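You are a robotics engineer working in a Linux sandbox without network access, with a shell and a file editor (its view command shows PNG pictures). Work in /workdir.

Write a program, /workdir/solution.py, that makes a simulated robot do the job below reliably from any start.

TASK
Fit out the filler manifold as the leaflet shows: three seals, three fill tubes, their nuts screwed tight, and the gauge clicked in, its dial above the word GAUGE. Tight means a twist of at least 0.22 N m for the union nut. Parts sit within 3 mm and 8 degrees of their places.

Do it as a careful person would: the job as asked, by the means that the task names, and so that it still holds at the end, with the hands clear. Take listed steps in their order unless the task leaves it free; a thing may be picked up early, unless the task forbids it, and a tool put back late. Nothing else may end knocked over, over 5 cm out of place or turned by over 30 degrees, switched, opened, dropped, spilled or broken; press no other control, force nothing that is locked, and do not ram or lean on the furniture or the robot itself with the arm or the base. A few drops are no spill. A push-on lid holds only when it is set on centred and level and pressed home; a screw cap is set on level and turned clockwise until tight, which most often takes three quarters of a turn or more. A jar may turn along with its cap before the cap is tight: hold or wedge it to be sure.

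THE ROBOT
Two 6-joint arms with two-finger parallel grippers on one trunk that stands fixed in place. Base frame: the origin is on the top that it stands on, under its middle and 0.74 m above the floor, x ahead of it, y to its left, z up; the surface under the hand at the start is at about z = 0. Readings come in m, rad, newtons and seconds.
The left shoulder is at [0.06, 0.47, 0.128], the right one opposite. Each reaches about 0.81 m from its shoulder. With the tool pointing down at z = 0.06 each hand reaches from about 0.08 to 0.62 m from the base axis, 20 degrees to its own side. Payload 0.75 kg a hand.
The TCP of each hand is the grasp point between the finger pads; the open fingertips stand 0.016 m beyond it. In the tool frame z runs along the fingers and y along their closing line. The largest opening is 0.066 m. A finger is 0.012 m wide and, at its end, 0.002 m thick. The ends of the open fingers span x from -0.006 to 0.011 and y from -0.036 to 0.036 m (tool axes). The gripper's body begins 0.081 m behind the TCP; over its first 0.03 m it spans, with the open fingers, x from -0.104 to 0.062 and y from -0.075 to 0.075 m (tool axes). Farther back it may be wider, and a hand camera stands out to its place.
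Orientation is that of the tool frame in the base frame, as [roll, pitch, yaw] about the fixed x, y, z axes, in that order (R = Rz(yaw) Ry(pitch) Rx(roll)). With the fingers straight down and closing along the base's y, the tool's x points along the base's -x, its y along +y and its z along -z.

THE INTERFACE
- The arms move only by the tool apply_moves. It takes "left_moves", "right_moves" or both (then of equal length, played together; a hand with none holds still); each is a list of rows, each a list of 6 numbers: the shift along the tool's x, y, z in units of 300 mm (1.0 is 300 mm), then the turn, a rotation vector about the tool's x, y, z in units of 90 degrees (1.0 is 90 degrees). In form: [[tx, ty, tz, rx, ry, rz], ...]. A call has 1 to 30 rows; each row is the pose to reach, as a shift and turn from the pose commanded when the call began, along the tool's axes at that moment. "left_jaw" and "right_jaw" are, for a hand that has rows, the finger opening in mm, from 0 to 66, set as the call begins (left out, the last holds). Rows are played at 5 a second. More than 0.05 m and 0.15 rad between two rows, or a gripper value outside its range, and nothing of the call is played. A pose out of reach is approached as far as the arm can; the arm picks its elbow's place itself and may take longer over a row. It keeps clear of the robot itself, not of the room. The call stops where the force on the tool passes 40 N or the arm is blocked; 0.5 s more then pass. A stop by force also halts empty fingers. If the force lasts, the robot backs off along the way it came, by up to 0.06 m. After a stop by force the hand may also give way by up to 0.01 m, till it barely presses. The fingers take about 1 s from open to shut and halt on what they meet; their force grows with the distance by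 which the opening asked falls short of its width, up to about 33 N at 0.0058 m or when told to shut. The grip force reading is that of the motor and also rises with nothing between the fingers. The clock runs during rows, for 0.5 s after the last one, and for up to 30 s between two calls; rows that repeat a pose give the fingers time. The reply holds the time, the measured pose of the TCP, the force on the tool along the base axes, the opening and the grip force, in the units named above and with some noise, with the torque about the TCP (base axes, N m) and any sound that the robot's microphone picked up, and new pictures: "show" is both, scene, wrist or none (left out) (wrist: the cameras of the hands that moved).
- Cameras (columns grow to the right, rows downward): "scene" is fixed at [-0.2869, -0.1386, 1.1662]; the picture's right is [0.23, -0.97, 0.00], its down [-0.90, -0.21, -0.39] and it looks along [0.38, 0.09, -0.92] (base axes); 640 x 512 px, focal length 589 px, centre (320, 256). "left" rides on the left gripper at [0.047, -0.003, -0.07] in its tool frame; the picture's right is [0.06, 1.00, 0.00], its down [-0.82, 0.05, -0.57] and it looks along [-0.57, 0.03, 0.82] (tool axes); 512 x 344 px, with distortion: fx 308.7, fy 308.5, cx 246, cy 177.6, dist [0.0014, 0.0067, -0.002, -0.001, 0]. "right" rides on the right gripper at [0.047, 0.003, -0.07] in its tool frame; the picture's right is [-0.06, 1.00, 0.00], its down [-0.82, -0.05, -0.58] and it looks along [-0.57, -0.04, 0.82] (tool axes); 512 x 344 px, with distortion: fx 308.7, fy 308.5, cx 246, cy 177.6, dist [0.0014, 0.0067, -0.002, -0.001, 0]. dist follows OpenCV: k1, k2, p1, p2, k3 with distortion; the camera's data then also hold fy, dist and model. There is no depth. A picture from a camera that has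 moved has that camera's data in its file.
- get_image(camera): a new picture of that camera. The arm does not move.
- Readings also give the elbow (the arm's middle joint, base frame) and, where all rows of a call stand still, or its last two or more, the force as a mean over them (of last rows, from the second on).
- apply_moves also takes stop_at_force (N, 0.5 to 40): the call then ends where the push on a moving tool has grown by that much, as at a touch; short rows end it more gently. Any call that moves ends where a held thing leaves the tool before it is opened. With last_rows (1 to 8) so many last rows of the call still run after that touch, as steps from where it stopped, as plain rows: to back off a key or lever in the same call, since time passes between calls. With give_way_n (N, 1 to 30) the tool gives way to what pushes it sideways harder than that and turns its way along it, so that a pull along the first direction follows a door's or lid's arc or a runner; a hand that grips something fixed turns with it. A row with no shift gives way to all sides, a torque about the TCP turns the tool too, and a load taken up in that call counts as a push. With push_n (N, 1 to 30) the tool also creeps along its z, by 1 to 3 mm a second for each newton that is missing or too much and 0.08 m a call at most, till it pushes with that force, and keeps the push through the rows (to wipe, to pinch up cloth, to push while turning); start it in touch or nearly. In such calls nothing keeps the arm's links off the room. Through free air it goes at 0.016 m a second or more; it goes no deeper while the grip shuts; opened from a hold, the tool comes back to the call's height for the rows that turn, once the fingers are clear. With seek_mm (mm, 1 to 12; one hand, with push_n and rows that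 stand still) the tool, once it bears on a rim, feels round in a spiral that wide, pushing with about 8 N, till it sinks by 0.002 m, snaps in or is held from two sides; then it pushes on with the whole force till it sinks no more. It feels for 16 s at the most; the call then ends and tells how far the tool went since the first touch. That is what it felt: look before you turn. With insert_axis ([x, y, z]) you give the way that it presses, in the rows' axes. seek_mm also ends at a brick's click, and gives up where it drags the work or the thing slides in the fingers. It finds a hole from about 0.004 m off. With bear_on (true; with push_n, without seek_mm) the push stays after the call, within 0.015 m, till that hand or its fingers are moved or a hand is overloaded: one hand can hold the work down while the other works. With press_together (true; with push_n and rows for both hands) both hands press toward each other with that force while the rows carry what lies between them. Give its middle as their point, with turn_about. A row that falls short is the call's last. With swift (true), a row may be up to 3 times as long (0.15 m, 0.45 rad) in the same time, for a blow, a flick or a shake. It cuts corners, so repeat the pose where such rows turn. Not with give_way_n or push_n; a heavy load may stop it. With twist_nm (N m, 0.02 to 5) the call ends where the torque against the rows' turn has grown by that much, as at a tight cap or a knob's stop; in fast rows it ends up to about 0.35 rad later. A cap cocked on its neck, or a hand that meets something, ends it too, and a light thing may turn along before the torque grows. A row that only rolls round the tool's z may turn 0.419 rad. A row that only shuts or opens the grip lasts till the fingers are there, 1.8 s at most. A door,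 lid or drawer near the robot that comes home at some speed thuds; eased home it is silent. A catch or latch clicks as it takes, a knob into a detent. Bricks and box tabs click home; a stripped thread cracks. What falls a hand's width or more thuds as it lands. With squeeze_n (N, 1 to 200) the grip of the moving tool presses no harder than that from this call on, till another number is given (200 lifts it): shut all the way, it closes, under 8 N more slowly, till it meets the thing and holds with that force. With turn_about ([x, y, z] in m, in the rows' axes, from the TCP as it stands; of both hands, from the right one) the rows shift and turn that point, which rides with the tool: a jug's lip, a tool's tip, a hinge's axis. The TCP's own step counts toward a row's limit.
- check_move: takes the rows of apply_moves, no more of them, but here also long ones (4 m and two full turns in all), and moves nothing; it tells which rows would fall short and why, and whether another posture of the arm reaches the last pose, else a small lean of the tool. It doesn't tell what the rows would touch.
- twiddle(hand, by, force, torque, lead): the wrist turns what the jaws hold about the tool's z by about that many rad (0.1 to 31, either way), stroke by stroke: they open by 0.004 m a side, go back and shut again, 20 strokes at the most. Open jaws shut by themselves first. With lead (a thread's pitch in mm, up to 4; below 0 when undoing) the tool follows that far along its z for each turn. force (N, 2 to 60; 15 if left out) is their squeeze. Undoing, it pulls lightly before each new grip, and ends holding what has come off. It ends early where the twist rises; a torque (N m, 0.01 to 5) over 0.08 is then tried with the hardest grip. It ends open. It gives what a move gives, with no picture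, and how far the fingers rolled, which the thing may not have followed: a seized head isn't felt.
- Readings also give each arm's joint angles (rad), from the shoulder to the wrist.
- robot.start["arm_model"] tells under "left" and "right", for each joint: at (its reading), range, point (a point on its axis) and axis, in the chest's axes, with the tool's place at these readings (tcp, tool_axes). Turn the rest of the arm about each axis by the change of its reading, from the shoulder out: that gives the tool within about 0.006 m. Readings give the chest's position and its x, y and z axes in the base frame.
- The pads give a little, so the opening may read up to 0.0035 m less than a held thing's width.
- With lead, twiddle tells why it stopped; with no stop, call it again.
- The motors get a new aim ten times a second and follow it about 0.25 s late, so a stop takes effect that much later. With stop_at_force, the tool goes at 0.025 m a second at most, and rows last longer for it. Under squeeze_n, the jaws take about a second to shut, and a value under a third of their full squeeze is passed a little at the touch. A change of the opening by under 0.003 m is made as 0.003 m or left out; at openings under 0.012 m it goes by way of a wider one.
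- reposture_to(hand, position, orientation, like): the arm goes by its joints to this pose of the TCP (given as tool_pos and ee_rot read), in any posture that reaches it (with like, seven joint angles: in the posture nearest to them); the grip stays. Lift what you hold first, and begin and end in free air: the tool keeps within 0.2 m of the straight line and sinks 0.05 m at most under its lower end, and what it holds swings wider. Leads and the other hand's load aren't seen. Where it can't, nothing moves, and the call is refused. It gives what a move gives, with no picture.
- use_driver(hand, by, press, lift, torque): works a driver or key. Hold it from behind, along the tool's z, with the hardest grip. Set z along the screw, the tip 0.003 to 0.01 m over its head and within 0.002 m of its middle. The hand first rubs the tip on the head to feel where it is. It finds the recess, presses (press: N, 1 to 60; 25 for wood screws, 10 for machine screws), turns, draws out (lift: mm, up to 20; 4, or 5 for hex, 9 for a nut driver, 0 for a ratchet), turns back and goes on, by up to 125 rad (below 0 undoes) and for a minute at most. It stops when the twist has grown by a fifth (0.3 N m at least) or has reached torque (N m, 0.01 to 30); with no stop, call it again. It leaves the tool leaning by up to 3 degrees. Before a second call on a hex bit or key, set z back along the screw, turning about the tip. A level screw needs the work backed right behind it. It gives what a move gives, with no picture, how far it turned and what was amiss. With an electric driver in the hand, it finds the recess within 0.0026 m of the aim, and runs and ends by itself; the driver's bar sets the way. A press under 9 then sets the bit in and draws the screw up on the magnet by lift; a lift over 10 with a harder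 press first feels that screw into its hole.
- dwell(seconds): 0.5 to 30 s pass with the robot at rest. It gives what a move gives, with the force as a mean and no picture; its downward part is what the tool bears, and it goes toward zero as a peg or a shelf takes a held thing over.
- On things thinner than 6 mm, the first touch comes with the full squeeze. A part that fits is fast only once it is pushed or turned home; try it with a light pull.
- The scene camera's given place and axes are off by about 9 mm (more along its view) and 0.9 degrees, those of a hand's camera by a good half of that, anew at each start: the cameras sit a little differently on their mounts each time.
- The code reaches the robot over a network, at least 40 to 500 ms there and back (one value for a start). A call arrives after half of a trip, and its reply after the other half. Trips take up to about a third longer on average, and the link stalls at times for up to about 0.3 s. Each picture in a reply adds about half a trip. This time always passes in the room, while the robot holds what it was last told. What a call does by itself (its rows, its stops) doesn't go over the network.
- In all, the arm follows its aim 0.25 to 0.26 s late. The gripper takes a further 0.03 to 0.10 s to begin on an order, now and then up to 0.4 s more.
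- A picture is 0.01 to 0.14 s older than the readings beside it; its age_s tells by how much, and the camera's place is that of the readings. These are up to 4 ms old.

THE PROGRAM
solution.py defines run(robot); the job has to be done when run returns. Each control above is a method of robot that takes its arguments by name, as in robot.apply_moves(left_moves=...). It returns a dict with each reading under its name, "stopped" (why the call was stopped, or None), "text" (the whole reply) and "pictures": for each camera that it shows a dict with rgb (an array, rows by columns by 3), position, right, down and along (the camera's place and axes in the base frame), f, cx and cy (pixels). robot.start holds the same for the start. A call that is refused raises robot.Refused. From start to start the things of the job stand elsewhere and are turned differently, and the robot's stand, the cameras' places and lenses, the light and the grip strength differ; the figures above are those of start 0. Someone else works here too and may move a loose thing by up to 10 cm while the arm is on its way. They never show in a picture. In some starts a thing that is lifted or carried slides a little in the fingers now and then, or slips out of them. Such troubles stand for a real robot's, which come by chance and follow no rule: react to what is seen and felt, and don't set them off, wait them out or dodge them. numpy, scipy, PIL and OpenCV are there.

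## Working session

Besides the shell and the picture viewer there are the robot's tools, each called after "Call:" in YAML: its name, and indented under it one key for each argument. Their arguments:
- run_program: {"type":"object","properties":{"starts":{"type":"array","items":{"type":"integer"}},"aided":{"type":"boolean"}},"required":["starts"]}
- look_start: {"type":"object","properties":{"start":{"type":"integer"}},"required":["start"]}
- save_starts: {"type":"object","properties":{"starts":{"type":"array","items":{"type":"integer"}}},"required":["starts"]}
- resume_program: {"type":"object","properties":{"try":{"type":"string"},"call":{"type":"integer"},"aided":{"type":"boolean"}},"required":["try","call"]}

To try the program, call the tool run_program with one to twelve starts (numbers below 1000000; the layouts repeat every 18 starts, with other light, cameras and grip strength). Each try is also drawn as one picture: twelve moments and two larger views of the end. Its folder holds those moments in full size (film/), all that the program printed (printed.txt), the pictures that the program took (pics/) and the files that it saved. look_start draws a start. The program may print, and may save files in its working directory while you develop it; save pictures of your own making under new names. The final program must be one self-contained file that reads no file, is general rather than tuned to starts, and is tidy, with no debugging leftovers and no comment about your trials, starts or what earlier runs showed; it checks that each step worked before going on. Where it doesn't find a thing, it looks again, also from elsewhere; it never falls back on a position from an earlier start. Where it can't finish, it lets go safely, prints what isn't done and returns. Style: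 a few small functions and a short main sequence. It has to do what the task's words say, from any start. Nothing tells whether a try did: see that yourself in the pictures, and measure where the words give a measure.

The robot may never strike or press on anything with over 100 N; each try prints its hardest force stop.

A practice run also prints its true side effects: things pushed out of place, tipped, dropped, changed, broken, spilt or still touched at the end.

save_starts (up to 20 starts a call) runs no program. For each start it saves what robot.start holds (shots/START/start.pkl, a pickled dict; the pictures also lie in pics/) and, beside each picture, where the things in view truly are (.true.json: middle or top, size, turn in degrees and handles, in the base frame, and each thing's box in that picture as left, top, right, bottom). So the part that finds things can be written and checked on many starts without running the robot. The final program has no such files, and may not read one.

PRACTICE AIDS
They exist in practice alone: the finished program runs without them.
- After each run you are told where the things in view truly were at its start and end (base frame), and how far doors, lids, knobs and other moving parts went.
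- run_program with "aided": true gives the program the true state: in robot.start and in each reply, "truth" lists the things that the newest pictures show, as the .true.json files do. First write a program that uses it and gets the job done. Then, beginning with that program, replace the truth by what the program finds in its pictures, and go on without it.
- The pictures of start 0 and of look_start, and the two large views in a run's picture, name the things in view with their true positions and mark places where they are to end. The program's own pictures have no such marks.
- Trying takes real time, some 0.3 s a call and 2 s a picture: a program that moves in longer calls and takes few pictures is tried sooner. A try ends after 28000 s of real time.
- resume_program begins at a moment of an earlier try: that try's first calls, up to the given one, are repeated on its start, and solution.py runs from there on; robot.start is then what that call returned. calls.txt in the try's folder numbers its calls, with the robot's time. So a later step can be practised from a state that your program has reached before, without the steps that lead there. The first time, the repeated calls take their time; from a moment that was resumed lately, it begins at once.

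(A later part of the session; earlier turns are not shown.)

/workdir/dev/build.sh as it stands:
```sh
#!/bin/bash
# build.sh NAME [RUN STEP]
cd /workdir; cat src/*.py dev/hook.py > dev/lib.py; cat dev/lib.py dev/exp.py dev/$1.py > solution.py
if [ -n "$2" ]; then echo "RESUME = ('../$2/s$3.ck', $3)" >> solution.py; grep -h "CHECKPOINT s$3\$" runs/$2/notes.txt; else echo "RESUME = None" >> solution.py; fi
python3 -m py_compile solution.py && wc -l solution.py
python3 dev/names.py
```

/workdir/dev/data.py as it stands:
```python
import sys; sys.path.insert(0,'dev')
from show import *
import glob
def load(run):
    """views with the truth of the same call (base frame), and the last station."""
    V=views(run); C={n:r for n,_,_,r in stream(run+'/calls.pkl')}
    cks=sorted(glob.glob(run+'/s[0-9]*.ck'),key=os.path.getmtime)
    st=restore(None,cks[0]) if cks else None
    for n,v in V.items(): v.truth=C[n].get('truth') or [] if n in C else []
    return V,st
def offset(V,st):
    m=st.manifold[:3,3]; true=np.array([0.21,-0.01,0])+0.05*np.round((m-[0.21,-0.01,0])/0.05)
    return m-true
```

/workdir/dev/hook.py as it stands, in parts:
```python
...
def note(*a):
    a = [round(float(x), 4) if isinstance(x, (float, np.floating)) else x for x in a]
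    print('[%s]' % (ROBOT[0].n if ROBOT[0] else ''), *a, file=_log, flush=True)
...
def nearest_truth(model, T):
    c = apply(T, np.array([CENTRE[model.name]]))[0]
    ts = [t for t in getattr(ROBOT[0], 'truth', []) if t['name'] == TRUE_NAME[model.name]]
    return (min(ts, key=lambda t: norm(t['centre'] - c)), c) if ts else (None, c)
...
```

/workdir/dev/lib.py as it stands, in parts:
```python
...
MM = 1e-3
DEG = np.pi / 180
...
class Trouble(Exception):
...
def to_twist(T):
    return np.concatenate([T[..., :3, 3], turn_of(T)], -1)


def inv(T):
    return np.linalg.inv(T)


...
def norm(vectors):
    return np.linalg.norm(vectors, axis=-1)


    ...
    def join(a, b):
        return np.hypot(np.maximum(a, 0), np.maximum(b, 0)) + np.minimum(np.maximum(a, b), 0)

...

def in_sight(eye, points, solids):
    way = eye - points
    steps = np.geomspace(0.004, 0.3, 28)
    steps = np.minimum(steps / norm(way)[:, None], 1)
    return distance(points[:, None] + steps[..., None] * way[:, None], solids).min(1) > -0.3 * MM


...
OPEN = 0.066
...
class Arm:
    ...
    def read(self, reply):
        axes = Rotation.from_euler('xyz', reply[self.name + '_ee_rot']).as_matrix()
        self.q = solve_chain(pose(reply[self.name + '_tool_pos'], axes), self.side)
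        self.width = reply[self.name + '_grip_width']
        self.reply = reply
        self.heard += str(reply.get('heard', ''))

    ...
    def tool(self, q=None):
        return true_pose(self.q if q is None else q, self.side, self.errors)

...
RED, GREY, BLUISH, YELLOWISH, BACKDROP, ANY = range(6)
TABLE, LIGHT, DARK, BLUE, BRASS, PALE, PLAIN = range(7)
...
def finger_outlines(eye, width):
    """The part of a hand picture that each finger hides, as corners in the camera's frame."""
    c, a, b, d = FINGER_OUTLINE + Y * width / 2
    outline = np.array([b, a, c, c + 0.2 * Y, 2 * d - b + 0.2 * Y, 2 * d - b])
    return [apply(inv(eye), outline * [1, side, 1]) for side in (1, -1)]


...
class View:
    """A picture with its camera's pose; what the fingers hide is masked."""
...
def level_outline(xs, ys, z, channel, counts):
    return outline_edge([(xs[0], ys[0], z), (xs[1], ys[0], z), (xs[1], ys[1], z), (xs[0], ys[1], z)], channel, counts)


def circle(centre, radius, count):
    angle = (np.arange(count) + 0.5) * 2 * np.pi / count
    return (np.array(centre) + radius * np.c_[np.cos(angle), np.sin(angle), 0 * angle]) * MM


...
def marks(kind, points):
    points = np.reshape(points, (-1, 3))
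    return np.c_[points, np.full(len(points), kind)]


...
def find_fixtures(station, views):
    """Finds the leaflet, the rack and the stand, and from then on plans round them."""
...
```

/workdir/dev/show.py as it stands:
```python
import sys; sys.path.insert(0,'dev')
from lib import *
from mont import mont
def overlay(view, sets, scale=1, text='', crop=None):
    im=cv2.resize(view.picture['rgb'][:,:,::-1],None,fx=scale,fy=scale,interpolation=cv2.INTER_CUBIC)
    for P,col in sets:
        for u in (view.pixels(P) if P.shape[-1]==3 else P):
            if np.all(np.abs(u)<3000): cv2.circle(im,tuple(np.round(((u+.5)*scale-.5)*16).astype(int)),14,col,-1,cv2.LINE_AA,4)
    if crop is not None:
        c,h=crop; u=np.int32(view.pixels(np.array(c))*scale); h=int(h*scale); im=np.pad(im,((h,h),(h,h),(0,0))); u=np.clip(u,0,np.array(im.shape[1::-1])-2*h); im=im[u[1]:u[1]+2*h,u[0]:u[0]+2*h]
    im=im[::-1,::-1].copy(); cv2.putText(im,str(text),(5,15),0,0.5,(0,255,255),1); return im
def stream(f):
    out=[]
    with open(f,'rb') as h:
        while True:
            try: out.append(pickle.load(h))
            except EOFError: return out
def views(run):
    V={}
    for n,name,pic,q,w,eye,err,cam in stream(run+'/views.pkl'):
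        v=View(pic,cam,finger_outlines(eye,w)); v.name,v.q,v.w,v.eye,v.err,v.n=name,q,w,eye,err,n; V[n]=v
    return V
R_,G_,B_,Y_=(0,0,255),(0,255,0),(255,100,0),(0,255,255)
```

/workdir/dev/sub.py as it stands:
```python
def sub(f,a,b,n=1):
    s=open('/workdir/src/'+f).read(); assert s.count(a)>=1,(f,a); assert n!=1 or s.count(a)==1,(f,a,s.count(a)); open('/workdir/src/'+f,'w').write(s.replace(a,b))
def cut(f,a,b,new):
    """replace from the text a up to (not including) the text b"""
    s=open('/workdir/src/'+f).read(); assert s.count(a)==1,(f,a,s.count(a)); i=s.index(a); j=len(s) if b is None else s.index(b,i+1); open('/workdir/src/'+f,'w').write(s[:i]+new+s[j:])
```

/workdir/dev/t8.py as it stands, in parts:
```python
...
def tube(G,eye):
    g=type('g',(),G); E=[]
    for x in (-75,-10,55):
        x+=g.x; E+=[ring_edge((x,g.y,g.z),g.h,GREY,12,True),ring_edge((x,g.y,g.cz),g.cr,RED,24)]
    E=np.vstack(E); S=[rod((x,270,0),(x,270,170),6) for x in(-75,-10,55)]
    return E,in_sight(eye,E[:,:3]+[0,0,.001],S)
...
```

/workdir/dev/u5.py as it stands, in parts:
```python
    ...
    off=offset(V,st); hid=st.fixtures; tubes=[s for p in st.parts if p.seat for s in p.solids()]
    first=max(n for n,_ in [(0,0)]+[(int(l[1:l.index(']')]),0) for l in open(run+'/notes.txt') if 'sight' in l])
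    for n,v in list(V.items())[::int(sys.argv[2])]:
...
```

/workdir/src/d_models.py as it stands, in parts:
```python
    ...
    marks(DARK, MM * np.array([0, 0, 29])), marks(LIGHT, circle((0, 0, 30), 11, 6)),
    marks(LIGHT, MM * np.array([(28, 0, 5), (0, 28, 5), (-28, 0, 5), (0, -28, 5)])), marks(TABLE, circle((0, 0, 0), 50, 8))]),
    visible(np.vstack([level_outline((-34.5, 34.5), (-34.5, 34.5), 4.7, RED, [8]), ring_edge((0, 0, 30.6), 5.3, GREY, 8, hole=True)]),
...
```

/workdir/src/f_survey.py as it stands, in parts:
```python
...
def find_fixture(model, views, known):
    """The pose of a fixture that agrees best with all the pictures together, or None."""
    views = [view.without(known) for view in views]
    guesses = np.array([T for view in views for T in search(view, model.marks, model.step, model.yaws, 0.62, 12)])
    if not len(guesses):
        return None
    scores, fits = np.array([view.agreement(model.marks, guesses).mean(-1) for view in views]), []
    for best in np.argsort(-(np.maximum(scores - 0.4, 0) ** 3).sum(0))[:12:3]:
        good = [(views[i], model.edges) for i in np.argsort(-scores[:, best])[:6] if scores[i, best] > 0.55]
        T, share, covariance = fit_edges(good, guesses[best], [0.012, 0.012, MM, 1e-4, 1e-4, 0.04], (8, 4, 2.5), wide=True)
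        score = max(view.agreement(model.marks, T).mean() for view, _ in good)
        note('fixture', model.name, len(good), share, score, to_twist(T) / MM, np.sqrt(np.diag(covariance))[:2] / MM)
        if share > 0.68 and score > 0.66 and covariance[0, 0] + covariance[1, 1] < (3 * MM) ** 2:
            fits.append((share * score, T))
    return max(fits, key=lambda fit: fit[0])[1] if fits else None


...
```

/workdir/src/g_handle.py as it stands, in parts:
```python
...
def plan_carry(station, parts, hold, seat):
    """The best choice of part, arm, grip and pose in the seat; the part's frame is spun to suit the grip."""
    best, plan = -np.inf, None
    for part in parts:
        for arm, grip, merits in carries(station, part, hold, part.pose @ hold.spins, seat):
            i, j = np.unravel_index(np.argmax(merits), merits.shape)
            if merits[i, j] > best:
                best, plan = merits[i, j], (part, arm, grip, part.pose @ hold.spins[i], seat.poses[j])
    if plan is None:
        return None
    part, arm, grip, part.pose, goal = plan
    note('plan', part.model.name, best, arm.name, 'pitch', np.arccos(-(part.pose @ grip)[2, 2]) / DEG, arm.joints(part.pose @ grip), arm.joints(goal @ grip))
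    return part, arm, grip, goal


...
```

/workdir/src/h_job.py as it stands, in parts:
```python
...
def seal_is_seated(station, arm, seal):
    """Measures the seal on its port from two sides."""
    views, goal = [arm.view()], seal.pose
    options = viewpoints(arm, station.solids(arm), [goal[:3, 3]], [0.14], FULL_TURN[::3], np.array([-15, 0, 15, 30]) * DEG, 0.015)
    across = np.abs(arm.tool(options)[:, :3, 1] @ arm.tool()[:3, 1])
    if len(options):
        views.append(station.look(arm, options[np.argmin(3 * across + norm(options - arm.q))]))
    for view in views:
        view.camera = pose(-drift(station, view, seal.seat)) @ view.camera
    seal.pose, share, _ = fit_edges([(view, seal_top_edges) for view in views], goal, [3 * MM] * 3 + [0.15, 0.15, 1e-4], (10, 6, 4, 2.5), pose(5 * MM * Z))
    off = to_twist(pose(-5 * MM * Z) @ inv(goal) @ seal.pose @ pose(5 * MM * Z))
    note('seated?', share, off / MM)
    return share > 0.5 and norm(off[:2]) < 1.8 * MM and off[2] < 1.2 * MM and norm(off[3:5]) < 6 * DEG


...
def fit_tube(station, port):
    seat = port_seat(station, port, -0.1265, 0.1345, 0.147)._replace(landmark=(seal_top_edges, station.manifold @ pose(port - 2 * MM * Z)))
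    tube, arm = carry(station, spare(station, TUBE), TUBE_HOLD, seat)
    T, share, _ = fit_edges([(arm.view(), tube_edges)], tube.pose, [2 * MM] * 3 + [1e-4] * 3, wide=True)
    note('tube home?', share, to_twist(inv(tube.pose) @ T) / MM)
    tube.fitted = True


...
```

```bash
cd /workdir; cat > dev/p6.py <<'E'
from data import *
import lib
for run in sorted(glob.glob(sys.argv[1])):
    V,st=load(run)
    if st is None: continue
    L=[l for l in open(run+'/notes.txt')]; last=max(int(l[1:l.index(']')]) for l in L if 'survey' in l)
    lib.note=lambda *a:None
    cal=[View(p,arm.tool(q)@arm.eye,finger_outlines(arm.eye,OPEN)) for arm in st.arms for p,(q,_,_) in zip(arm.pictures,arm.sightings)]
    first=max(int(l[1:l.index(']')]) for l in L if 'sight' in l and 'in_sight' not in l)
    more=[v for n,v in V.items() if first<n<=last]
    lib.sweep=lambda *a,**k: iter(more)
    log=[]; lib.note=lambda *a: log.append(a); t=time.time()
    try:
        lib.find_fixtures(st,cal); m=inv(st.manifold)
        print(run,'views',len(cal)-22,'of',len(more),'rack',(to_twist(m@st.rack)/MM)[[0,1,2,5]].round(1),'stand',(to_twist(m@st.stand)/MM)[[0,1,2,5]].round(1),'%.0fs'%(time.time()-t))
    except Trouble as e: print(run,e,log[-1])
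    print('   ',' '.join('%s:%.2f/%.2f'%(a[1][:6],a[3],a[4]) for a in log if a[0]=='fixture')[:330])
E
python3 dev/p6.py 'runs/026*'; python3 dev/p6.py 'runs/011*' 2>&1 | tail -4
```

```text
runs/026_start1 views 2 of 16 rack [ -9.6 272.5  -1.9   0.5] stand [  60.  -380.4    0.8    1.8] 5s
    leafle:0.96/0.79 leafle:0.96/0.79 leafle:0.90/0.81 leafle:0.80/0.71 tube r:0.42/0.65 tube r:0.26/0.69 tube r:0.29/0.70 tube r:0.22/0.62 gauge :0.97/0.97 gauge :0.95/0.97 gauge :0.09/0.54 gauge :0.10/0.59 tube r:0.82/0.70 tube r:0.45/0.67 tube r:0.26/0.69 tube r:0.83/0.70
runs/026_start2 the leaflet, the tube rack or the gauge stand was not found ('survey', ['leaflet', 'tube rack'])
    leafle:1.00/0.88 leafle:0.77/0.76 leafle:1.00/0.88 leafle:1.00/0.88 gauge :0.20/0.84 gauge :0.26/0.89 gauge :0.23/0.86 gauge :0.22/0.84 tube r:0.92/0.74 tube r:0.04/0.61 tube r:0.38/0.77 tube r:0.96/0.66 gauge :0.20/0.84 gauge :0.26/0.89 gauge :0.23/0.86 gauge :0.22/0.81 gauge :0.20/0.84 gauge :0.24/0.89 gauge :0.23/0.86 gauge :
runs/026_start3 views 1 of 3 rack [ -9.7 270.   -0.1  -0.8] stand [  59.9 -380.6    0.1   -1.6] 3s
    leafle:1.00/0.85 leafle:1.00/0.85 leafle:1.00/0.85 leafle:1.00/0.85 tube r:0.94/0.75 tube r:0.67/0.49 tube r:0.10/0.65 tube r:0.10/0.67 gauge :0.90/0.87 gauge :0.19/0.89 gauge :0.19/0.84 gauge :0.13/0.59
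runs/026_start4 views 1 of 16 rack [ -9.  271.   -1.6  -2.5] stand [   60.4  -380.5    -0.9 -1566.2] 3s
    leafle:0.93/0.84 leafle:0.93/0.84 leafle:0.93/0.84 leafle:0.67/0.77 tube r:0.15/0.67 tube r:0.82/0.71 tube r:0.35/0.69 tube r:0.04/0.65 gauge :0.91/1.00 gauge :0.24/0.84 gauge :0.23/0.84 gauge :0.21/0.84
runs/026_start5 views 2 of 16 rack [-10.2 270.3  -0.5   0.3] stand [  59.7 -380.     0.2  -10.2] 3s
    leafle:0.98/0.82 leafle:0.97/0.82 leafle:0.65/0.81 leafle:0.71/0.76 gauge :0.15/0.86 gauge :0.19/0.84 gauge :0.28/0.85 gauge :0.96/0.87 tube r:0.93/0.73 tube r:0.25/0.62 tube r:0.15/0.69 tube r:0.04/0.54
runs/026_start6 views 2 of 16 rack [-10.7 269.6   0.    0.7] stand [  60.1 -380.3   -0.5   -2. ] 5s
    leafle:1.00/0.90 leafle:0.89/0.84 leafle:0.66/0.70 leafle:0.66/0.70 tube r:0.07/0.64 tube r:0.29/0.72 tube r:0.06/0.64 tube r:0.06/0.62 gauge :0.98/1.00 gauge :0.23/0.84 gauge :0.21/0.85 gauge :0.24/0.79 tube r:0.89/0.80 tube r:0.89/0.80 tube r:0.06/0.65 tube r:0.08/0.63
```

```bash
cd /workdir; python3 - <<'E'
import sys; sys.path.insert(0,'dev')
from sub import *
sub('f_survey.py','''    for best in np.argsort(-(np.maximum(scores - 0.4, 0) ** 3).sum(0))[:12:3]:
''','''    votes = (np.maximum(scores - 0.5, 0) ** 4).sum(0)
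    for _ in range(min(6, len(guesses))):
        best = np.argmax(votes)
        votes[norm(guesses[:, :3, 3] - guesses[best, :3, 3]) < 0.012] *= 0.1
''')
sub('d_models.py',"marks(LIGHT, MM * np.array([(28, 0, 5), (0, 28, 5), (-28, 0, 5), (0, -28, 5)])), marks(TABLE, circle((0, 0, 0), 50, 8))]),",
"marks(LIGHT, level_outline((-30, 30), (-30, 30), 5, RED, [4])[:, :3]), marks(TABLE, circle((0, 0, 0), 50, 8))]),")
E
dev/build.sh full;python3 dev/p6.py 'runs/026*'; python3 dev/p6.py 'runs/011*' 2>&1 | tail -4
```

```text
1636 solution.py
runs/026_start1 views 5 of 16 rack [ -9.9 270.5  -0.4   1.5] stand [  60.1 -380.7    0.7   -8. ] 5s
    leafle:0.96/0.79 leafle:0.96/0.79 leafle:0.90/0.81 leafle:0.79/0.73 leafle:0.56/0.72 leafle:0.17/0.76 tube r:0.42/0.65 tube r:0.45/0.67 tube r:0.26/0.69 tube r:0.29/0.70 tube r:0.26/0.69 tube r:0.06/0.62 tube r:0.82/0.70 tube r:0.42/0.65 tube r:0.45/0.67 tube r:0.26/0.69 tube r:0.29/0.70 tube r:0.26/0.69 gauge :0.88/0.98 gauge :
runs/026_start2 views 2 of 4 rack [-10.4 270.    0.   -1.3] stand [   59.9  -379.8     0.5 -1568.2] 3s
    leafle:1.00/0.88 leafle:1.00/0.88 leafle:0.99/0.88 leafle:0.77/0.76 leafle:0.77/0.75 leafle:0.85/0.81 gauge :0.97/0.88 gauge :0.97/0.88 gauge :0.25/0.80 gauge :0.18/0.53 gauge :0.20/0.65 gauge :0.23/0.64 tube r:0.92/0.74 tube r:0.38/0.77 tube r:0.04/0.61 tube r:0.92/0.74 tube r:0.06/0.63 tube r:0.96/0.66
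runs/026_start3 views 1 of 3 rack [ -9.7 270.   -0.1  -0.8] stand [   60.1  -380.8    -0.  -1543.3] 3s
    leafle:1.00/0.85 leafle:0.87/0.74 leafle:1.00/0.85 leafle:0.76/0.70 leafle:1.00/0.85 leafle:0.81/0.73 tube r:0.94/0.75 tube r:0.09/0.64 tube r:0.10/0.65 tube r:0.67/0.49 tube r:0.10/0.67 tube r:0.26/0.61 gauge :0.92/0.90 gauge :0.92/0.90 gauge :0.36/0.71 gauge :0.97/0.90 gauge :0.33/0.71 gauge :0.33/0.70
runs/026_start4 views 1 of 16 rack [ -9.  271.1  -1.6  -3.5] stand [   60.5  -380.5    -0.8 -1569.3] 3s
    leafle:0.93/0.84 leafle:0.93/0.84 leafle:0.93/0.84 leafle:0.60/0.76 leafle:0.93/0.84 leafle:0.78/0.77 tube r:0.15/0.67 tube r:0.44/0.67 tube r:0.22/0.65 tube r:0.35/0.69 tube r:0.82/0.71 tube r:0.04/0.65 gauge :0.91/0.96 gauge :0.91/0.96 gauge :0.21/0.70 gauge :0.91/0.96 gauge :0.91/0.96 gauge :0.30/0.65
runs/026_start5 views 2 of 16 rack [-10.2 270.3  -0.5   0.3] stand [   59.8  -380.      0.2 -1574.7] 4s
    leafle:0.98/0.82 leafle:0.98/0.82 leafle:0.73/0.78 leafle:0.65/0.81 leafle:0.98/0.82 leafle:0.71/0.76 gauge :0.96/0.88 gauge :0.53/0.86 gauge :0.16/0.71 gauge :0.13/0.68 gauge :0.96/0.88 gauge :0.31/0.65 tube r:0.93/0.73 tube r:0.92/0.73 tube r:0.64/0.73 tube r:0.15/0.69 tube r:0.19/0.54 tube r:0.93/0.73
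runs/026_start6 views 2 of 16 rack [-10.7 269.6   0.    0.7] stand [   60.1  -380.3    -0.5 -1571.4] 5s
    leafle:1.00/0.90 leafle:0.89/0.90 leafle:1.00/0.90 leafle:0.89/0.84 leafle:0.76/0.76 leafle:0.73/0.79 tube r:0.08/0.63 tube r:0.29/0.62 tube r:0.29/0.72 tube r:0.07/0.64 tube r:0.28/0.60 tube r:0.33/0.65 gauge :0.98/0.93 gauge :0.10/0.79 gauge :0.98/0.93 gauge :0.14/0.67 gauge :0.32/0.69 gauge :0.29/0.69 tube r:0.89/0.80 tube r:
```

```bash
cd /workdir; python3 - <<'E'
import sys; sys.path.insert(0,'dev')
from sub import *
sub('f_survey.py',"if share > 0.68 and score > 0.66 and","if share > 0.7 and score > 0.6 and")
sub('h_job.py',"note('seated?', share, off / MM)","note('seated?', share, off / MM, true_of(seal))")
sub('h_job.py',"note('tube home?', share, to_twist(inv(tube.pose) @ T) / MM)","note('tube home?', share, to_twist(inv(tube.pose) @ T) / MM, true_of(tube))")
sub('g_handle.py',"np.arccos(-(part.pose @ grip)[2, 2]) / DEG","np.arcsin((part.pose @ grip)[2, 0]) / DEG")
s=open('dev/hook.py').read()
s+='''def true_of(part):
    t, c = nearest_truth(part.model, part.pose)
    return t and (t['centre'], t['tilt'], t['yaw'])
'''
open('dev/hook.py','w').write(s)
E
dev/build.sh full
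```

```text
1639 solution.py
```

Call:
run_program:
  starts: [19,20,21,24,27,33,35,23,31,34,11,12]
  aided: true

```text
start 19: the program ran to its end; ended at 449 s after 190 calls; force stops 0; side effects: none; picture: runs/028_start19/film.png
truly, at the start (base frame, m): tube seal middle [0.011, 0.093, 0.005], turned -125.0 degrees; fill tube middle [0.135, 0.26, 0.089], turned -90.0 degrees; tube seal middle [0.059, 0.063, 0.005], turned 86.0 degrees; fill tube middle [0.2, 0.26, 0.089], turned -90.0 degrees; tube seal middle [0.296, 0.189, 0.005], turned -47.0 degrees; fill tube middle [0.265, 0.26, 0.089], turned -90.0 degrees; union nut middle [0.246, -0.269, 0.012], turned -145.0 degrees; union nut middle [0.139, -0.018, 0.012], turned -118.0 degrees; union nut middle [0.037, -0.169, 0.012], turned 139.0 degrees; pressure gauge middle [0.323, -0.131, 0.012], turned -63.0 degrees; leaflet middle [0.514, -0.374, 0.133], turned -89.0 degrees
truly, at the end (base frame, m): tube seal middle [0.21, -0.01, 0.153], turned -93.0 degrees; fill tube middle [0.21, -0.086, 0.106], turned -112.0 degrees; tube seal middle [0.21, -0.085, 0.153], turned 93.0 degrees; fill tube middle [0.2, 0.26, 0.089], turned -100.0 degrees; tube seal middle [0.21, 0.065, 0.153], turned -65.0 degrees; fill tube middle [0.265, 0.259, 0.089], turned -87.0 degrees; union nut middle [0.246, -0.269, 0.012], turned -145.0 degrees; union nut middle [0.139, -0.018, 0.012], turned -118.0 degrees; union nut middle [0.037, -0.169, 0.012], turned 139.0 degrees; pressure gauge middle [0.323, -0.131, 0.012], turned -63.0 degrees; leaflet middle [0.514, -0.374, 0.133], turned -89.0 degrees
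Not done: the tube of head 2 no tube was found

start 20: the program ran to its end; ended at 1149 s after 605 calls; force stops 0; side effects: none; picture: runs/028_start20/film.png
truly, at the start (base frame, m): tube seal middle [0.081, 0.121, 0.005], turned -116.0 degrees; fill tube middle [0.135, 0.26, 0.089], turned -90.0 degrees; tube seal middle [0.38, 0.16, 0.005], turned -41.0 degrees; fill tube middle [0.2, 0.26, 0.089], turned -90.0 degrees; tube seal middle [0.012, 0.136, 0.005], turned -128.0 degrees; fill tube middle [0.265, 0.26, 0.089], turned -90.0 degrees; union nut middle [0.335, -0.156, 0.012], turned 70.0 degrees; union nut middle [0.36, 0.032, 0.012], turned -130.0 degrees; union nut middle [-0.001, -0.309, 0.012], turned -171.0 degrees; pressure gauge middle [0.111, -0.147, 0.012], turned -55.0 degrees; leaflet middle [0.489, -0.379, 0.133], turned -87.0 degrees
truly, at the end (base frame, m): fill tube middle [0.21, 0.065, 0.105], turned -97.0 degrees; fill tube middle [0.21, -0.085, 0.105], turned -133.0 degrees; fill tube middle [0.21, -0.01, 0.105], turned -135.0 degrees; union nut middle [0.21, -0.085, 0.155], turned 71.0 degrees; union nut middle [0.21, 0.065, 0.155], turned -160.0 degrees; union nut middle [0.21, -0.01, 0.155], turned 123.0 degrees; pressure gauge middle [0.21, -0.155, 0.186], turned -89.0 degrees; leaflet middle [0.489, -0.379, 0.133], turned -87.0 degrees

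start 21: the program ran to its end; ended at 1002 s after 544 calls; force stops 1, the hardest at 45 N; side effects: none; picture: runs/028_start21/film.png
truly, at the start (base frame, m): tube seal middle [0.107, -0.157, 0.005], turned 21.0 degrees; fill tube middle [0.135, 0.21, 0.089], turned -90.0 degrees; tube seal middle [0.345, -0.229, 0.005], turned -107.0 degrees; fill tube middle [0.2, 0.21, 0.089], turned -90.0 degrees; tube seal middle [0.316, -0.184, 0.005], turned -174.0 degrees; fill tube middle [0.265, 0.21, 0.089], turned -90.0 degrees; union nut middle [0.097, -0.326, 0.012], turned 42.0 degrees; union nut middle [0.23, -0.323, 0.012], turned -173.0 degrees; union nut middle [0.024, -0.185, 0.012], turned -65.0 degrees; pressure gauge middle [0.307, -0.47, 0.018], turned 96.0 degrees; leaflet middle [0.499, -0.355, 0.133], turned -88.0 degrees
truly, at the end (base frame, m): fill tube middle [0.21, -0.135, 0.105], turned -142.0 degrees; fill tube middle [0.21, 0.015, 0.105], turned -106.0 degrees; fill tube middle [0.21, -0.061, 0.105], turned -132.0 degrees; union nut middle [0.21, -0.06, 0.155], turned 51.0 degrees; union nut middle [0.21, -0.135, 0.155], turned -157.0 degrees; union nut middle [0.21, 0.015, 0.155], turned -110.0 degrees; pressure gauge middle [0.21, -0.205, 0.186], turned -88.0 degrees; leaflet middle [0.499, -0.355, 0.133], turned -88.0 degrees

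start 24: the program ran to its end; ended at 1122 s after 576 calls; force stops 0; side effects: none; picture: runs/028_start24/film.png
truly, at the start (base frame, m): tube seal middle [0.225, 0.19, 0.005], turned 21.0 degrees; fill tube middle [0.135, 0.26, 0.089], turned -90.0 degrees; tube seal middle [0.093, -0.041, 0.005], turned 106.0 degrees; fill tube middle [0.2, 0.26, 0.089], turned -90.0 degrees; tube seal middle [0.1, -0.223, 0.005], turned -170.0 degrees; fill tube middle [0.265, 0.26, 0.089], turned -90.0 degrees; union nut middle [0.082, -0.141, 0.012], turned 62.0 degrees; union nut middle [0.327, 0.054, 0.012], turned 61.0 degrees; union nut middle [0.33, -0.3, 0.012], turned -10.0 degrees; pressure gauge middle [0.285, -0.208, 0.015], turned -58.0 degrees; leaflet middle [0.509, -0.386, 0.133], turned -88.0 degrees
truly, at the end (base frame, m): fill tube middle [0.21, 0.065, 0.105], turned -90.0 degrees; fill tube middle [0.21, -0.085, 0.105], turned -143.0 degrees; fill tube middle [0.21, -0.01, 0.105], turned -141.0 degrees; union nut middle [0.21, -0.085, 0.155], turned 26.0 degrees; union nut middle [0.21, 0.065, 0.155], turned 34.0 degrees; union nut middle [0.21, -0.01, 0.155], turned 13.0 degrees; pressure gauge middle [0.21, -0.155, 0.186], turned -88.0 degrees; leaflet middle [0.509, -0.386, 0.133], turned -88.0 degrees

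start 27: the program ran to its end; ended at 1051 s after 649 calls; force stops 0; side effects: none; picture: runs/028_start27/film.png
truly, at the start (base frame, m): tube seal middle [0.156, 0.101, 0.005], turned -96.0 degrees; fill tube middle [-0.015, 0.31, 0.089], turned -90.0 degrees; tube seal middle [0.174, 0.224, 0.005], turned -129.0 degrees; fill tube middle [0.05, 0.31, 0.089], turned -90.0 degrees; tube seal middle [0.165, 0.039, 0.005], turned -141.0 degrees; fill tube middle [0.115, 0.31, 0.089], turned -90.0 degrees; union nut middle [0.027, -0.25, 0.012], turned 36.0 degrees; union nut middle [0.175, -0.092, 0.012], turned 123.0 degrees; union nut middle [0.123, -0.239, 0.012], turned -104.0 degrees; pressure gauge middle [-0.124, -0.131, 0.012], turned 72.0 degrees; leaflet middle [0.346, -0.319, 0.133], turned -87.0 degrees
truly, at the end (base frame, m): tube seal middle [0.168, 0.022, 0.005], turned 179.0 degrees; fill tube middle [0.045, 0.348, 0.012], turned 98.0 degrees; tube seal middle [0.06, 0.114, 0.153], turned -154.0 degrees; fill tube middle [0.03, 0.311, 0.06], turned -91.0 degrees; union nut middle [0.027, -0.25, 0.012], turned 36.0 degrees; union nut middle [0.175, -0.092, 0.012], turned 123.0 degrees; union nut middle [0.123, -0.239, 0.012], turned -104.0 degrees; pressure gauge middle [-0.124, -0.131, 0.012], turned 72.0 degrees; leaflet middle [0.346, -0.319, 0.133], turned -87.0 degrees
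Not done: the tube of head 2 no tube was found

start 33: the program ran to its end; ended at 1505 s after 755 calls; force stops 1, the hardest at 57 N; side effects: none; picture: runs/028_start33/film.png
truly, at the start (base frame, m): tube seal middle [0.042, -0.153, 0.005], turned 31.0 degrees; fill tube middle [0.135, 0.26, 0.089], turned -90.0 degrees; tube seal middle [0.128, -0.091, 0.005], turned 67.0 degrees; fill tube middle [0.2, 0.26, 0.089], turned -90.0 degrees; tube seal middle [0.065, -0.297, 0.005], turned -118.0 degrees; fill tube middle [0.265, 0.26, 0.089], turned -90.0 degrees; union nut middle [0.204, -0.315, 0.012], turned -164.0 degrees; union nut middle [0.187, -0.248, 0.012], turned 168.0 degrees; union nut middle [0.422, -0.01, 0.012], turned -64.0 degrees; pressure gauge middle [0.219, -0.449, 0.012], turned -37.0 degrees; leaflet middle [0.481, -0.416, 0.133], turned -83.0 degrees
truly, at the end (base frame, m): fill tube middle [0.21, 0.065, 0.105], turned -92.0 degrees; fill tube middle [0.21, -0.085, 0.105], turned -133.0 degrees; fill tube middle [0.21, -0.01, 0.105], turned -139.0 degrees; union nut middle [0.21, -0.085, 0.155], turned -159.0 degrees; union nut middle [0.21, -0.01, 0.155], turned 155.0 degrees; union nut middle [0.21, 0.065, 0.155], turned -89.0 degrees; pressure gauge middle [0.162, -0.565, 0.019], turned 35.0 degrees; leaflet middle [0.481, -0.416, 0.133], turned -83.0 degrees
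Not done: the gauge no gauge was found

start 35: the program ran to its end; ended at 679 s after 352 calls; force stops 0; side effects: none; picture: runs/028_start35/film.png
truly, at the start (base frame, m): tube seal middle [0.063, 0.111, 0.005], turned 160.0 degrees; fill tube middle [0.135, 0.26, 0.089], turned -90.0 degrees; tube seal middle [0.37, -0.003, 0.005], turned -80.0 degrees; fill tube middle [0.2, 0.26, 0.089], turned -90.0 degrees; tube seal middle [0.351, 0.042, 0.005], turned -3.0 degrees; fill tube middle [0.265, 0.26, 0.089], turned -90.0 degrees; union nut middle [0.18, -0.349, 0.012], turned -82.0 degrees; union nut middle [0.093, -0.123, 0.012], turned 1.0 degrees; union nut middle [0.313, -0.097, 0.012], turned 0.0 degrees; pressure gauge middle [0.307, -0.325, 0.012], turned 57.0 degrees; leaflet middle [0.5, -0.35, 0.133], turned -92.0 degrees
truly, at the end (base frame, m): fill tube middle [0.149, 0.391, 0.01], turned -37.0 degrees; fill tube middle [0.21, -0.086, 0.106], turned -132.0 degrees; tube seal middle [0.21, 0.065, 0.153], turned -14.0 degrees; fill tube middle [0.21, -0.011, 0.106], turned -140.0 degrees; union nut middle [0.18, -0.349, 0.012], turned -82.0 degrees; union nut middle [0.093, -0.123, 0.012], turned 1.0 degrees; union nut middle [0.313, -0.097, 0.012], turned 0.0 degrees; pressure gauge middle [0.307, -0.325, 0.012], turned 57.0 degrees; leaflet middle [0.5, -0.35, 0.133], turned -92.0 degrees
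Not done: the tube of head 1 no tube was found

start 23: the program ran to its end; ended at 1242 s after 549 calls; force stops 0; side effects: none; picture: runs/028_start23/film.png
truly, at the start (base frame, m): tube seal middle [0.174, 0.348, 0.005], turned -164.0 degrees; tube seal middle [0.28, 0.066, 0.005], turned 155.0 degrees; fill tube middle [0.15, 0.21, 0.089], turned -90.0 degrees; tube seal middle [0.141, -0.354, 0.005], turned 21.0 degrees; fill tube middle [0.215, 0.21, 0.089], turned -90.0 degrees; union nut middle [0.234, -0.298, 0.012], turned -96.0 degrees; union nut middle [-0.039, -0.264, 0.012], turned -86.0 degrees; union nut middle [0.351, -0.114, 0.012], turned 110.0 degrees; pressure gauge middle [0.037, -0.254, 0.012], turned -176.0 degrees; leaflet middle [0.423, -0.48, 0.133], turned -88.0 degrees
truly, at the end (base frame, m): fill tube middle [0.16, 0.015, 0.105], turned -79.0 degrees; fill tube middle [0.16, -0.135, 0.105], turned -91.0 degrees; fill tube middle [0.16, -0.061, 0.105], turned -79.0 degrees; union nut middle [0.16, -0.135, 0.155], turned -84.0 degrees; union nut middle [0.16, -0.06, 0.155], turned -144.0 degrees; union nut middle [0.16, 0.015, 0.155], turned 107.0 degrees; pressure gauge middle [0.16, -0.205, 0.186], turned -89.0 degrees; leaflet middle [0.423, -0.48, 0.133], turned -88.0 degrees

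start 31: the program ran to its end; ended at 1264 s after 554 calls; force stops 0; side effects: none; picture: runs/028_start31/film.png
truly, at the start (base frame, m): tube seal middle [0.285, 0.394, 0.005], turned 172.0 degrees; fill tube middle [0.135, 0.31, 0.089], turned -90.0 degrees; tube seal middle [0.348, 0.197, 0.005], turned 156.0 degrees; fill tube middle [0.2, 0.31, 0.089], turned -90.0 degrees; tube seal middle [0.109, -0.006, 0.005], turned -16.0 degrees; fill tube middle [0.265, 0.31, 0.089], turned -90.0 degrees; union nut middle [0.342, -0.155, 0.012], turned -68.0 degrees; union nut middle [0.202, -0.429, 0.012], turned -103.0 degrees; union nut middle [0.361, -0.01, 0.012], turned -89.0 degrees; pressure gauge middle [0.309, -0.068, 0.012], turned 65.0 degrees; leaflet middle [0.511, -0.327, 0.133], turned -91.0 degrees
truly, at the end (base frame, m): fill tube middle [0.21, 0.115, 0.105], turned -92.0 degrees; fill tube middle [0.21, -0.036, 0.105], turned -112.0 degrees; fill tube middle [0.21, 0.04, 0.105], turned -121.0 degrees; union nut middle [0.21, -0.035, 0.155], turned -62.0 degrees; union nut middle [0.21, 0.04, 0.155], turned 108.0 degrees; union nut middle [0.21, 0.115, 0.155], turned -135.0 degrees; pressure gauge middle [0.21, -0.105, 0.186], turned -88.0 degrees; leaflet middle [0.511, -0.327, 0.133], turned -91.0 degrees

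start 34: the program ran to its end; ended at 442 s after 189 calls; force stops 0; side effects: none; picture: runs/028_start34/film.png
truly, at the start (base frame, m): tube seal middle [0.404, 0.215, 0.005], turned -71.0 degrees; fill tube middle [0.135, 0.31, 0.089], turned -90.0 degrees; tube seal middle [0.117, 0.185, 0.005], turned 85.0 degrees; fill tube middle [0.2, 0.31, 0.089], turned -90.0 degrees; tube seal middle [0.325, 0.079, 0.005], turned -1.0 degrees; fill tube middle [0.265, 0.31, 0.089], turned -90.0 degrees; union nut middle [0.094, 0.028, 0.012], turned 108.0 degrees; union nut middle [0.365, -0.083, 0.012], turned 41.0 degrees; union nut middle [0.242, -0.219, 0.012], turned 38.0 degrees; pressure gauge middle [0.348, -0.217, 0.012], turned 8.0 degrees; leaflet middle [0.511, -0.357, 0.133], turned -90.0 degrees
truly, at the end (base frame, m): tube seal middle [0.21, 0.115, 0.153], turned -101.0 degrees; fill tube middle [0.21, 0.04, 0.106], turned -99.0 degrees; tube seal middle [0.21, 0.04, 0.153], turned 91.0 degrees; fill tube middle [0.201, 0.31, 0.089], turned -91.0 degrees; tube seal middle [0.21, -0.035, 0.153], turned 6.0 degrees; fill tube middle [0.21, -0.035, 0.106], turned -142.0 degrees; union nut middle [0.094, 0.028, 0.012], turned 108.0 degrees; union nut middle [0.365, -0.083, 0.012], turned 41.0 degrees; union nut middle [0.242, -0.219, 0.012], turned 38.0 degrees; pressure gauge middle [0.348, -0.217, 0.012], turned 8.0 degrees; leaflet middle [0.511, -0.357, 0.133], turned -90.0 degrees
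Not done: the tube of head 1 no tube was found

start 11: the program ran to its end; ended at 1603 s after 705 calls; force stops 1, the hardest at 54 N; side effects: none; picture: runs/028_start11/film.png
truly, at the start (base frame, m): tube seal middle [0.347, 0.102, 0.005], turned -58.0 degrees; fill tube middle [0.135, 0.26, 0.089], turned -90.0 degrees; tube seal middle [0.038, -0.31, 0.005], turned 170.0 degrees; fill tube middle [0.2, 0.26, 0.089], turned -90.0 degrees; tube seal middle [0.095, -0.17, 0.005], turned -84.0 degrees; fill tube middle [0.265, 0.26, 0.089], turned -90.0 degrees; union nut middle [0.344, -0.059, 0.012], turned 91.0 degrees; union nut middle [0.102, 0.018, 0.012], turned 67.0 degrees; union nut middle [0.249, -0.272, 0.012], turned -7.0 degrees; pressure gauge middle [0.403, -0.074, 0.012], turned 96.0 degrees; leaflet middle [0.513, -0.373, 0.133], turned -91.0 degrees
truly, at the end (base frame, m): fill tube middle [0.21, 0.065, 0.105], turned -90.0 degrees; fill tube middle [0.21, -0.085, 0.105], turned -138.0 degrees; fill tube middle [0.21, -0.011, 0.105], turned -92.0 degrees; union nut middle [0.21, -0.085, 0.155], turned 90.0 degrees; union nut middle [0.21, 0.065, 0.155], turned 63.0 degrees; union nut middle [0.21, -0.01, 0.155], turned -6.0 degrees; pressure gauge middle [0.344, -0.324, 0.019], turned -110.0 degrees; leaflet middle [0.513, -0.373, 0.133], turned -91.0 degrees
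Not done: the gauge the gauge is not where it was

start 12: the program ran to its end; ended at 496 s after 182 calls; force stops 0; side effects: none; picture: runs/028_start12/film.png
truly, at the start (base frame, m): tube seal middle [0.378, -0.026, 0.005], turned 30.0 degrees; fill tube middle [0.135, 0.26, 0.089], turned -90.0 degrees; tube seal middle [0.313, -0.094, 0.005], turned -101.0 degrees; fill tube middle [0.2, 0.26, 0.089], turned -90.0 degrees; tube seal middle [0.393, -0.124, 0.005], turned -141.0 degrees; fill tube middle [0.265, 0.26, 0.089], turned -90.0 degrees; union nut middle [0.268, 0.174, 0.012], turned 148.0 degrees; union nut middle [0.188, -0.299, 0.012], turned 11.0 degrees; union nut middle [0.108, -0.039, 0.012], turned -173.0 degrees; pressure gauge middle [0.299, -0.156, 0.012], turned 79.0 degrees; leaflet middle [0.464, -0.424, 0.133], turned -90.0 degrees
truly, at the end (base frame, m): tube seal middle [0.21, 0.065, 0.153], turned 50.0 degrees; fill tube middle [0.138, 0.261, 0.089], turned -79.0 degrees; fill tube middle [0.21, -0.01, 0.106], turned -87.0 degrees; fill tube middle [0.21, -0.086, 0.106], turned -121.0 degrees; union nut middle [0.268, 0.174, 0.012], turned 148.0 degrees; union nut middle [0.188, -0.299, 0.012], turned 11.0 degrees; union nut middle [0.108, -0.039, 0.012], turned -173.0 degrees; pressure gauge middle [0.299, -0.156, 0.012], turned 79.0 degrees; leaflet middle [0.464, -0.424, 0.133], turned -90.0 degrees
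Not done: the tube of head 1 no tube was found
```

```bash
cd /workdir; for r in runs/028*; do echo "== $r $(grep real $r/notes.txt | cut -d' ' -f3-)"; grep -h "TROUBLE\|carry trouble\|on the rim\|Traceback" $r/notes.txt | sed -E 's/; the commanded pose is now the measured one//; s/the (left|right) arm was held up: //' | cut -c1-125; done
```

```text
== runs/028_start11 1744.2648 cpu 53.5781
[89] TROUBLE fit_seal the right arm fell short
[124] landed on the rim [0. 0. 0.]
[356] TROUBLE tighten_nut stopped in row 4 (right hand): the force on the tool passed its limit at 54 N (the readings are fro
[511] carry trouble the right arm fell short 0.0235
[527] landed on the rim [0. 0. 0.]
[535] landed on the rim [0. 0. 0.]
[547] landed on the rim [1.78  1.293 0.   ]
[561] TROUBLE fit_gauge the right arm fell short
[578] landed on the rim [0. 0. 0.]
[599] carry trouble the gauge did not click in 0.0231
[613] TROUBLE fit_gauge the gauge did not click in
[616] TROUBLE fit_gauge the gauge is not where it was
[644] TROUBLE fit_gauge no gauge was found
[670] TROUBLE fit_gauge the gauge is not where it was
[702] TROUBLE fit_gauge the gauge is not where it was
== runs/028_start12 456.3247 cpu 20.4781
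[167] carry trouble stopped in row 7 (left hand): the held thing left the tool 0.0
[168] TROUBLE fit_tube stopped in row 7 (left hand): the held thing left the tool
[170] TROUBLE fit_tube no tube was found
[172] TROUBLE fit_tube no tube was found
[174] TROUBLE fit_tube no tube was found
[176] TROUBLE fit_tube no tube was found
[178] TROUBLE fit_tube no tube was found
== runs/028_start19 472.2582 cpu 21.8085
[84] TROUBLE fit_seal the seal did not sit in its recess
[135] carry trouble stopped in row 5 (left hand): the held thing left the tool 0.0
[136] TROUBLE fit_tube stopped in row 5 (left hand): the held thing left the tool
[145] carry trouble stopped in row 5 (left hand): the held thing left the tool 0.0
[146] TROUBLE fit_tube stopped in row 5 (left hand): the held thing left the tool
[176] TROUBLE fit_tube no tube was found
[178] TROUBLE fit_tube no tube was found
[180] TROUBLE fit_tube no tube was found
[182] TROUBLE fit_tube no tube was found
[184] TROUBLE fit_tube no tube was found
[186] TROUBLE fit_tube no tube was found
== runs/028_start20 1281.2681 cpu 35.1771
[117] landed on the rim [0. 0. 0.]
[163] landed on the rim [0. 0. 0.]
[172] landed on the rim [0. 0. 0.]
[181] landed on the rim [1.78  1.293 0.   ]
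[190] landed on the rim [-2.2  0.   0. ]
[437] TROUBLE fit_nut the right arm fell short
[447] TROUBLE fit_nut the right arm fell short
[525] TROUBLE tighten_nut stopped in row 3 (right hand): the held thing left the tool
== runs/028_start21 1127.7723 cpu 36.8411
[117] TROUBLE fit_seal the seal did not sit in its recess
[203] landed on the rim [0. 0. 0.]
[304] TROUBLE tighten_nut stopped in row 1 (left hand): the force on the tool passed its limit at 45 N (the readings are from
[497] TROUBLE fit_gauge the gauge is not where it was
== runs/028_start23 1426.8798 cpu 36.0859
[86] TROUBLE fit_seal the seal did not sit in its recess
[107] TROUBLE fit_seal the seal is not where it was
[529] landed on the rim [0. 0. 0.]
== runs/028_start24 1218.2021 cpu 33.5457
[108] TROUBLE fit_seal the seal did not sit in its recess
[133] TROUBLE fit_seal the seal did not sit in its recess
[141] TROUBLE fit_seal the fingers missed the seal
[150] TROUBLE fit_seal the fingers missed the seal
[190] landed on the rim [0. 0. 0.]
[538] landed on the rim [0. 0. 0.]
== runs/028_start27 1261.2947 cpu 42.669
[80] TROUBLE fit_seal the seal did not sit in its recess
[141] landed on the rim [0. 0. 0.]
[148] landed on the rim [0. 0. 0.]
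[158] carry trouble the tube stuck on its way in 0.0116
[167] landed on the rim [0. 0. 0.]
[174] landed on the rim [0. 0. 0.]
[186] landed on the rim [1.78  1.293 0.   ]
[193] landed on the rim [-2.2  0.   0. ]
[201] landed on the rim [ 1.78  -1.293  0.   ]
[211] landed on the rim [-0.68   2.092  0.   ]
[230] TROUBLE fit_tube the tube stuck on its way in
[247] landed on the rim [0. 0. 0.]
[259] landed on the rim [0. 0. 0.]
[271] landed on the rim [1.78  1.293 0.   ]
[284] landed on the rim [-2.2  0.   0. ]
[328] landed on the rim [0. 0. 0.]
[342] landed on the rim [0. 0. 0.]
[355] landed on the rim [1.78  1.293 0.   ]
[364] landed on the rim [-2.2  0.   0. ]
[376] landed on the rim [ 1.78  -1.293  0.   ]
[386] landed on the rim [-0.68   2.092  0.   ]
[397] landed on the rim [-0.68  -2.092  0.   ]
[398] carry trouble the tube did not go in 0.0115
[411] landed on the rim [0. 0. 0.]
[423] landed on the rim [0. 0. 0.]
[435] landed on the rim [1.78  1.293 0.   ]
[447] landed on the rim [-2.2  0.   0. ]
[459] landed on the rim [ 1.78  -1.293  0.   ]
[471] landed on the rim [-0.68   2.092  0.   ]
[478] landed on the rim [-0.68  -2.092  0.   ]
[479] TROUBLE fit_tube the tube did not go in
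[498] landed on the rim [0. 0. 0.]
[509] landed on the rim [0. 0. 0.]
[522] landed on the rim [1.78  1.293 0.   ]
[537] landed on the rim [-2.2  0.   0. ]
[550] landed on the rim [ 1.78  -1.293  0.   ]
[558] landed on the rim [-0.68   2.092  0.   ]
[571] landed on the rim [-0.68  -2.092  0.   ]
[572] carry trouble the tube did not go in 0.0116
[585] landed on the rim [0. 0. 0.]
[592] landed on the rim [0. 0. 0.]
[604] landed on the rim [1.78  1.293 0.   ]
[611] landed on the rim [-2.2  0.   0. ]
[618] landed on the rim [ 1.78  -1.293  0.   ]
[625] landed on the rim [-0.68   2.092  0.   ]
[636] landed on the rim [-0.68  -2.092  0.   ]
[637] TROUBLE fit_tube the tube did not go in
[639] TROUBLE fit_tube no tube was found
[641] TROUBLE fit_tube no tube was found
[643] TROUBLE fit_tube no tube was found
[645] TROUBLE fit_tube no tube was found
== runs/028_start31 1397.8628 cpu 30.205
[79] TROUBLE fit_seal the seal did not sit in its recess
== runs/028_start33 1586.424 cpu 60.154
[125] landed on the rim [0. 0. 0.]
[447] TROUBLE tighten_nut stopped in row 1 (left hand): the force on the tool passed its limit at 57 N (the readings are from
[458] TROUBLE tighten_nut stopped in row 5 (left hand): the held thing left the tool
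[532] landed on the rim [0. 0. 0.]
[545] landed on the rim [0. 0. 0.]
[554] landed on the rim [1.78  1.293 0.   ]
[562] landed on the rim [-2.2  0.   0. ]
[570] landed on the rim [ 1.78  -1.293  0.   ]
[579] landed on the rim [-0.68   2.092  0.   ]
[589] landed on the rim [-0.68  -2.092  0.   ]
[590] carry trouble the gauge did not go in 0.0231
[603] landed on the rim [0. 0. 0.]
[613] landed on the rim [0. 0. 0.]
[628] TROUBLE fit_gauge the gauge did not go in
[632] TROUBLE fit_gauge the gauge is not where it was
[661] TROUBLE fit_gauge no gauge was found
[692] TROUBLE fit_gauge no gauge was found
[720] TROUBLE fit_gauge no gauge was found
[751] TROUBLE fit_gauge no gauge was found
== runs/028_start34 443.9132 cpu 21.4603
[43] TROUBLE fit_seal the seal is not where it was
[139] carry trouble stopped in row 5 (left hand): the held thing left the tool 0.0
[140] TROUBLE fit_tube stopped in row 5 (left hand): the held thing left the tool
[175] TROUBLE fit_tube no tube was found
[177] TROUBLE fit_tube no tube was found
[179] TROUBLE fit_tube no tube was found
[181] TROUBLE fit_tube no tube was found
[183] TROUBLE fit_tube no tube was found
[185] TROUBLE fit_tube no tube was found
== runs/028_start35 760.6471 cpu 24.2499
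[188] landed on the rim [0. 0. 0.]
[200] landed on the rim [0. 0. 0.]
[208] landed on the rim [1.78  1.293 0.   ]
[220] landed on the rim [-2.2  0.   0. ]
[232] landed on the rim [ 1.78  -1.293  0.   ]
[244] landed on the rim [-0.68   2.092  0.   ]
[252] landed on the rim [-0.68  -2.092  0.   ]
[253] carry trouble the tube did not go in 0.0115
[266] landed on the rim [0. 0. 0.]
[278] landed on the rim [0. 0. 0.]
[290] landed on the rim [1.78  1.293 0.   ]
[302] landed on the rim [-2.2  0.   0. ]
[314] landed on the rim [ 1.78  -1.293  0.   ]
[326] landed on the rim [-0.68   2.092  0.   ]
[338] landed on the rim [-0.68  -2.092  0.   ]
[339] TROUBLE fit_tube the tube did not go in
[341] TROUBLE fit_tube no tube was found
[343] TROUBLE fit_tube no tube was found
[345] TROUBLE fit_tube no tube was found
[347] TROUBLE fit_tube no tube was found
[349] TROUBLE fit_tube no tube was found
```

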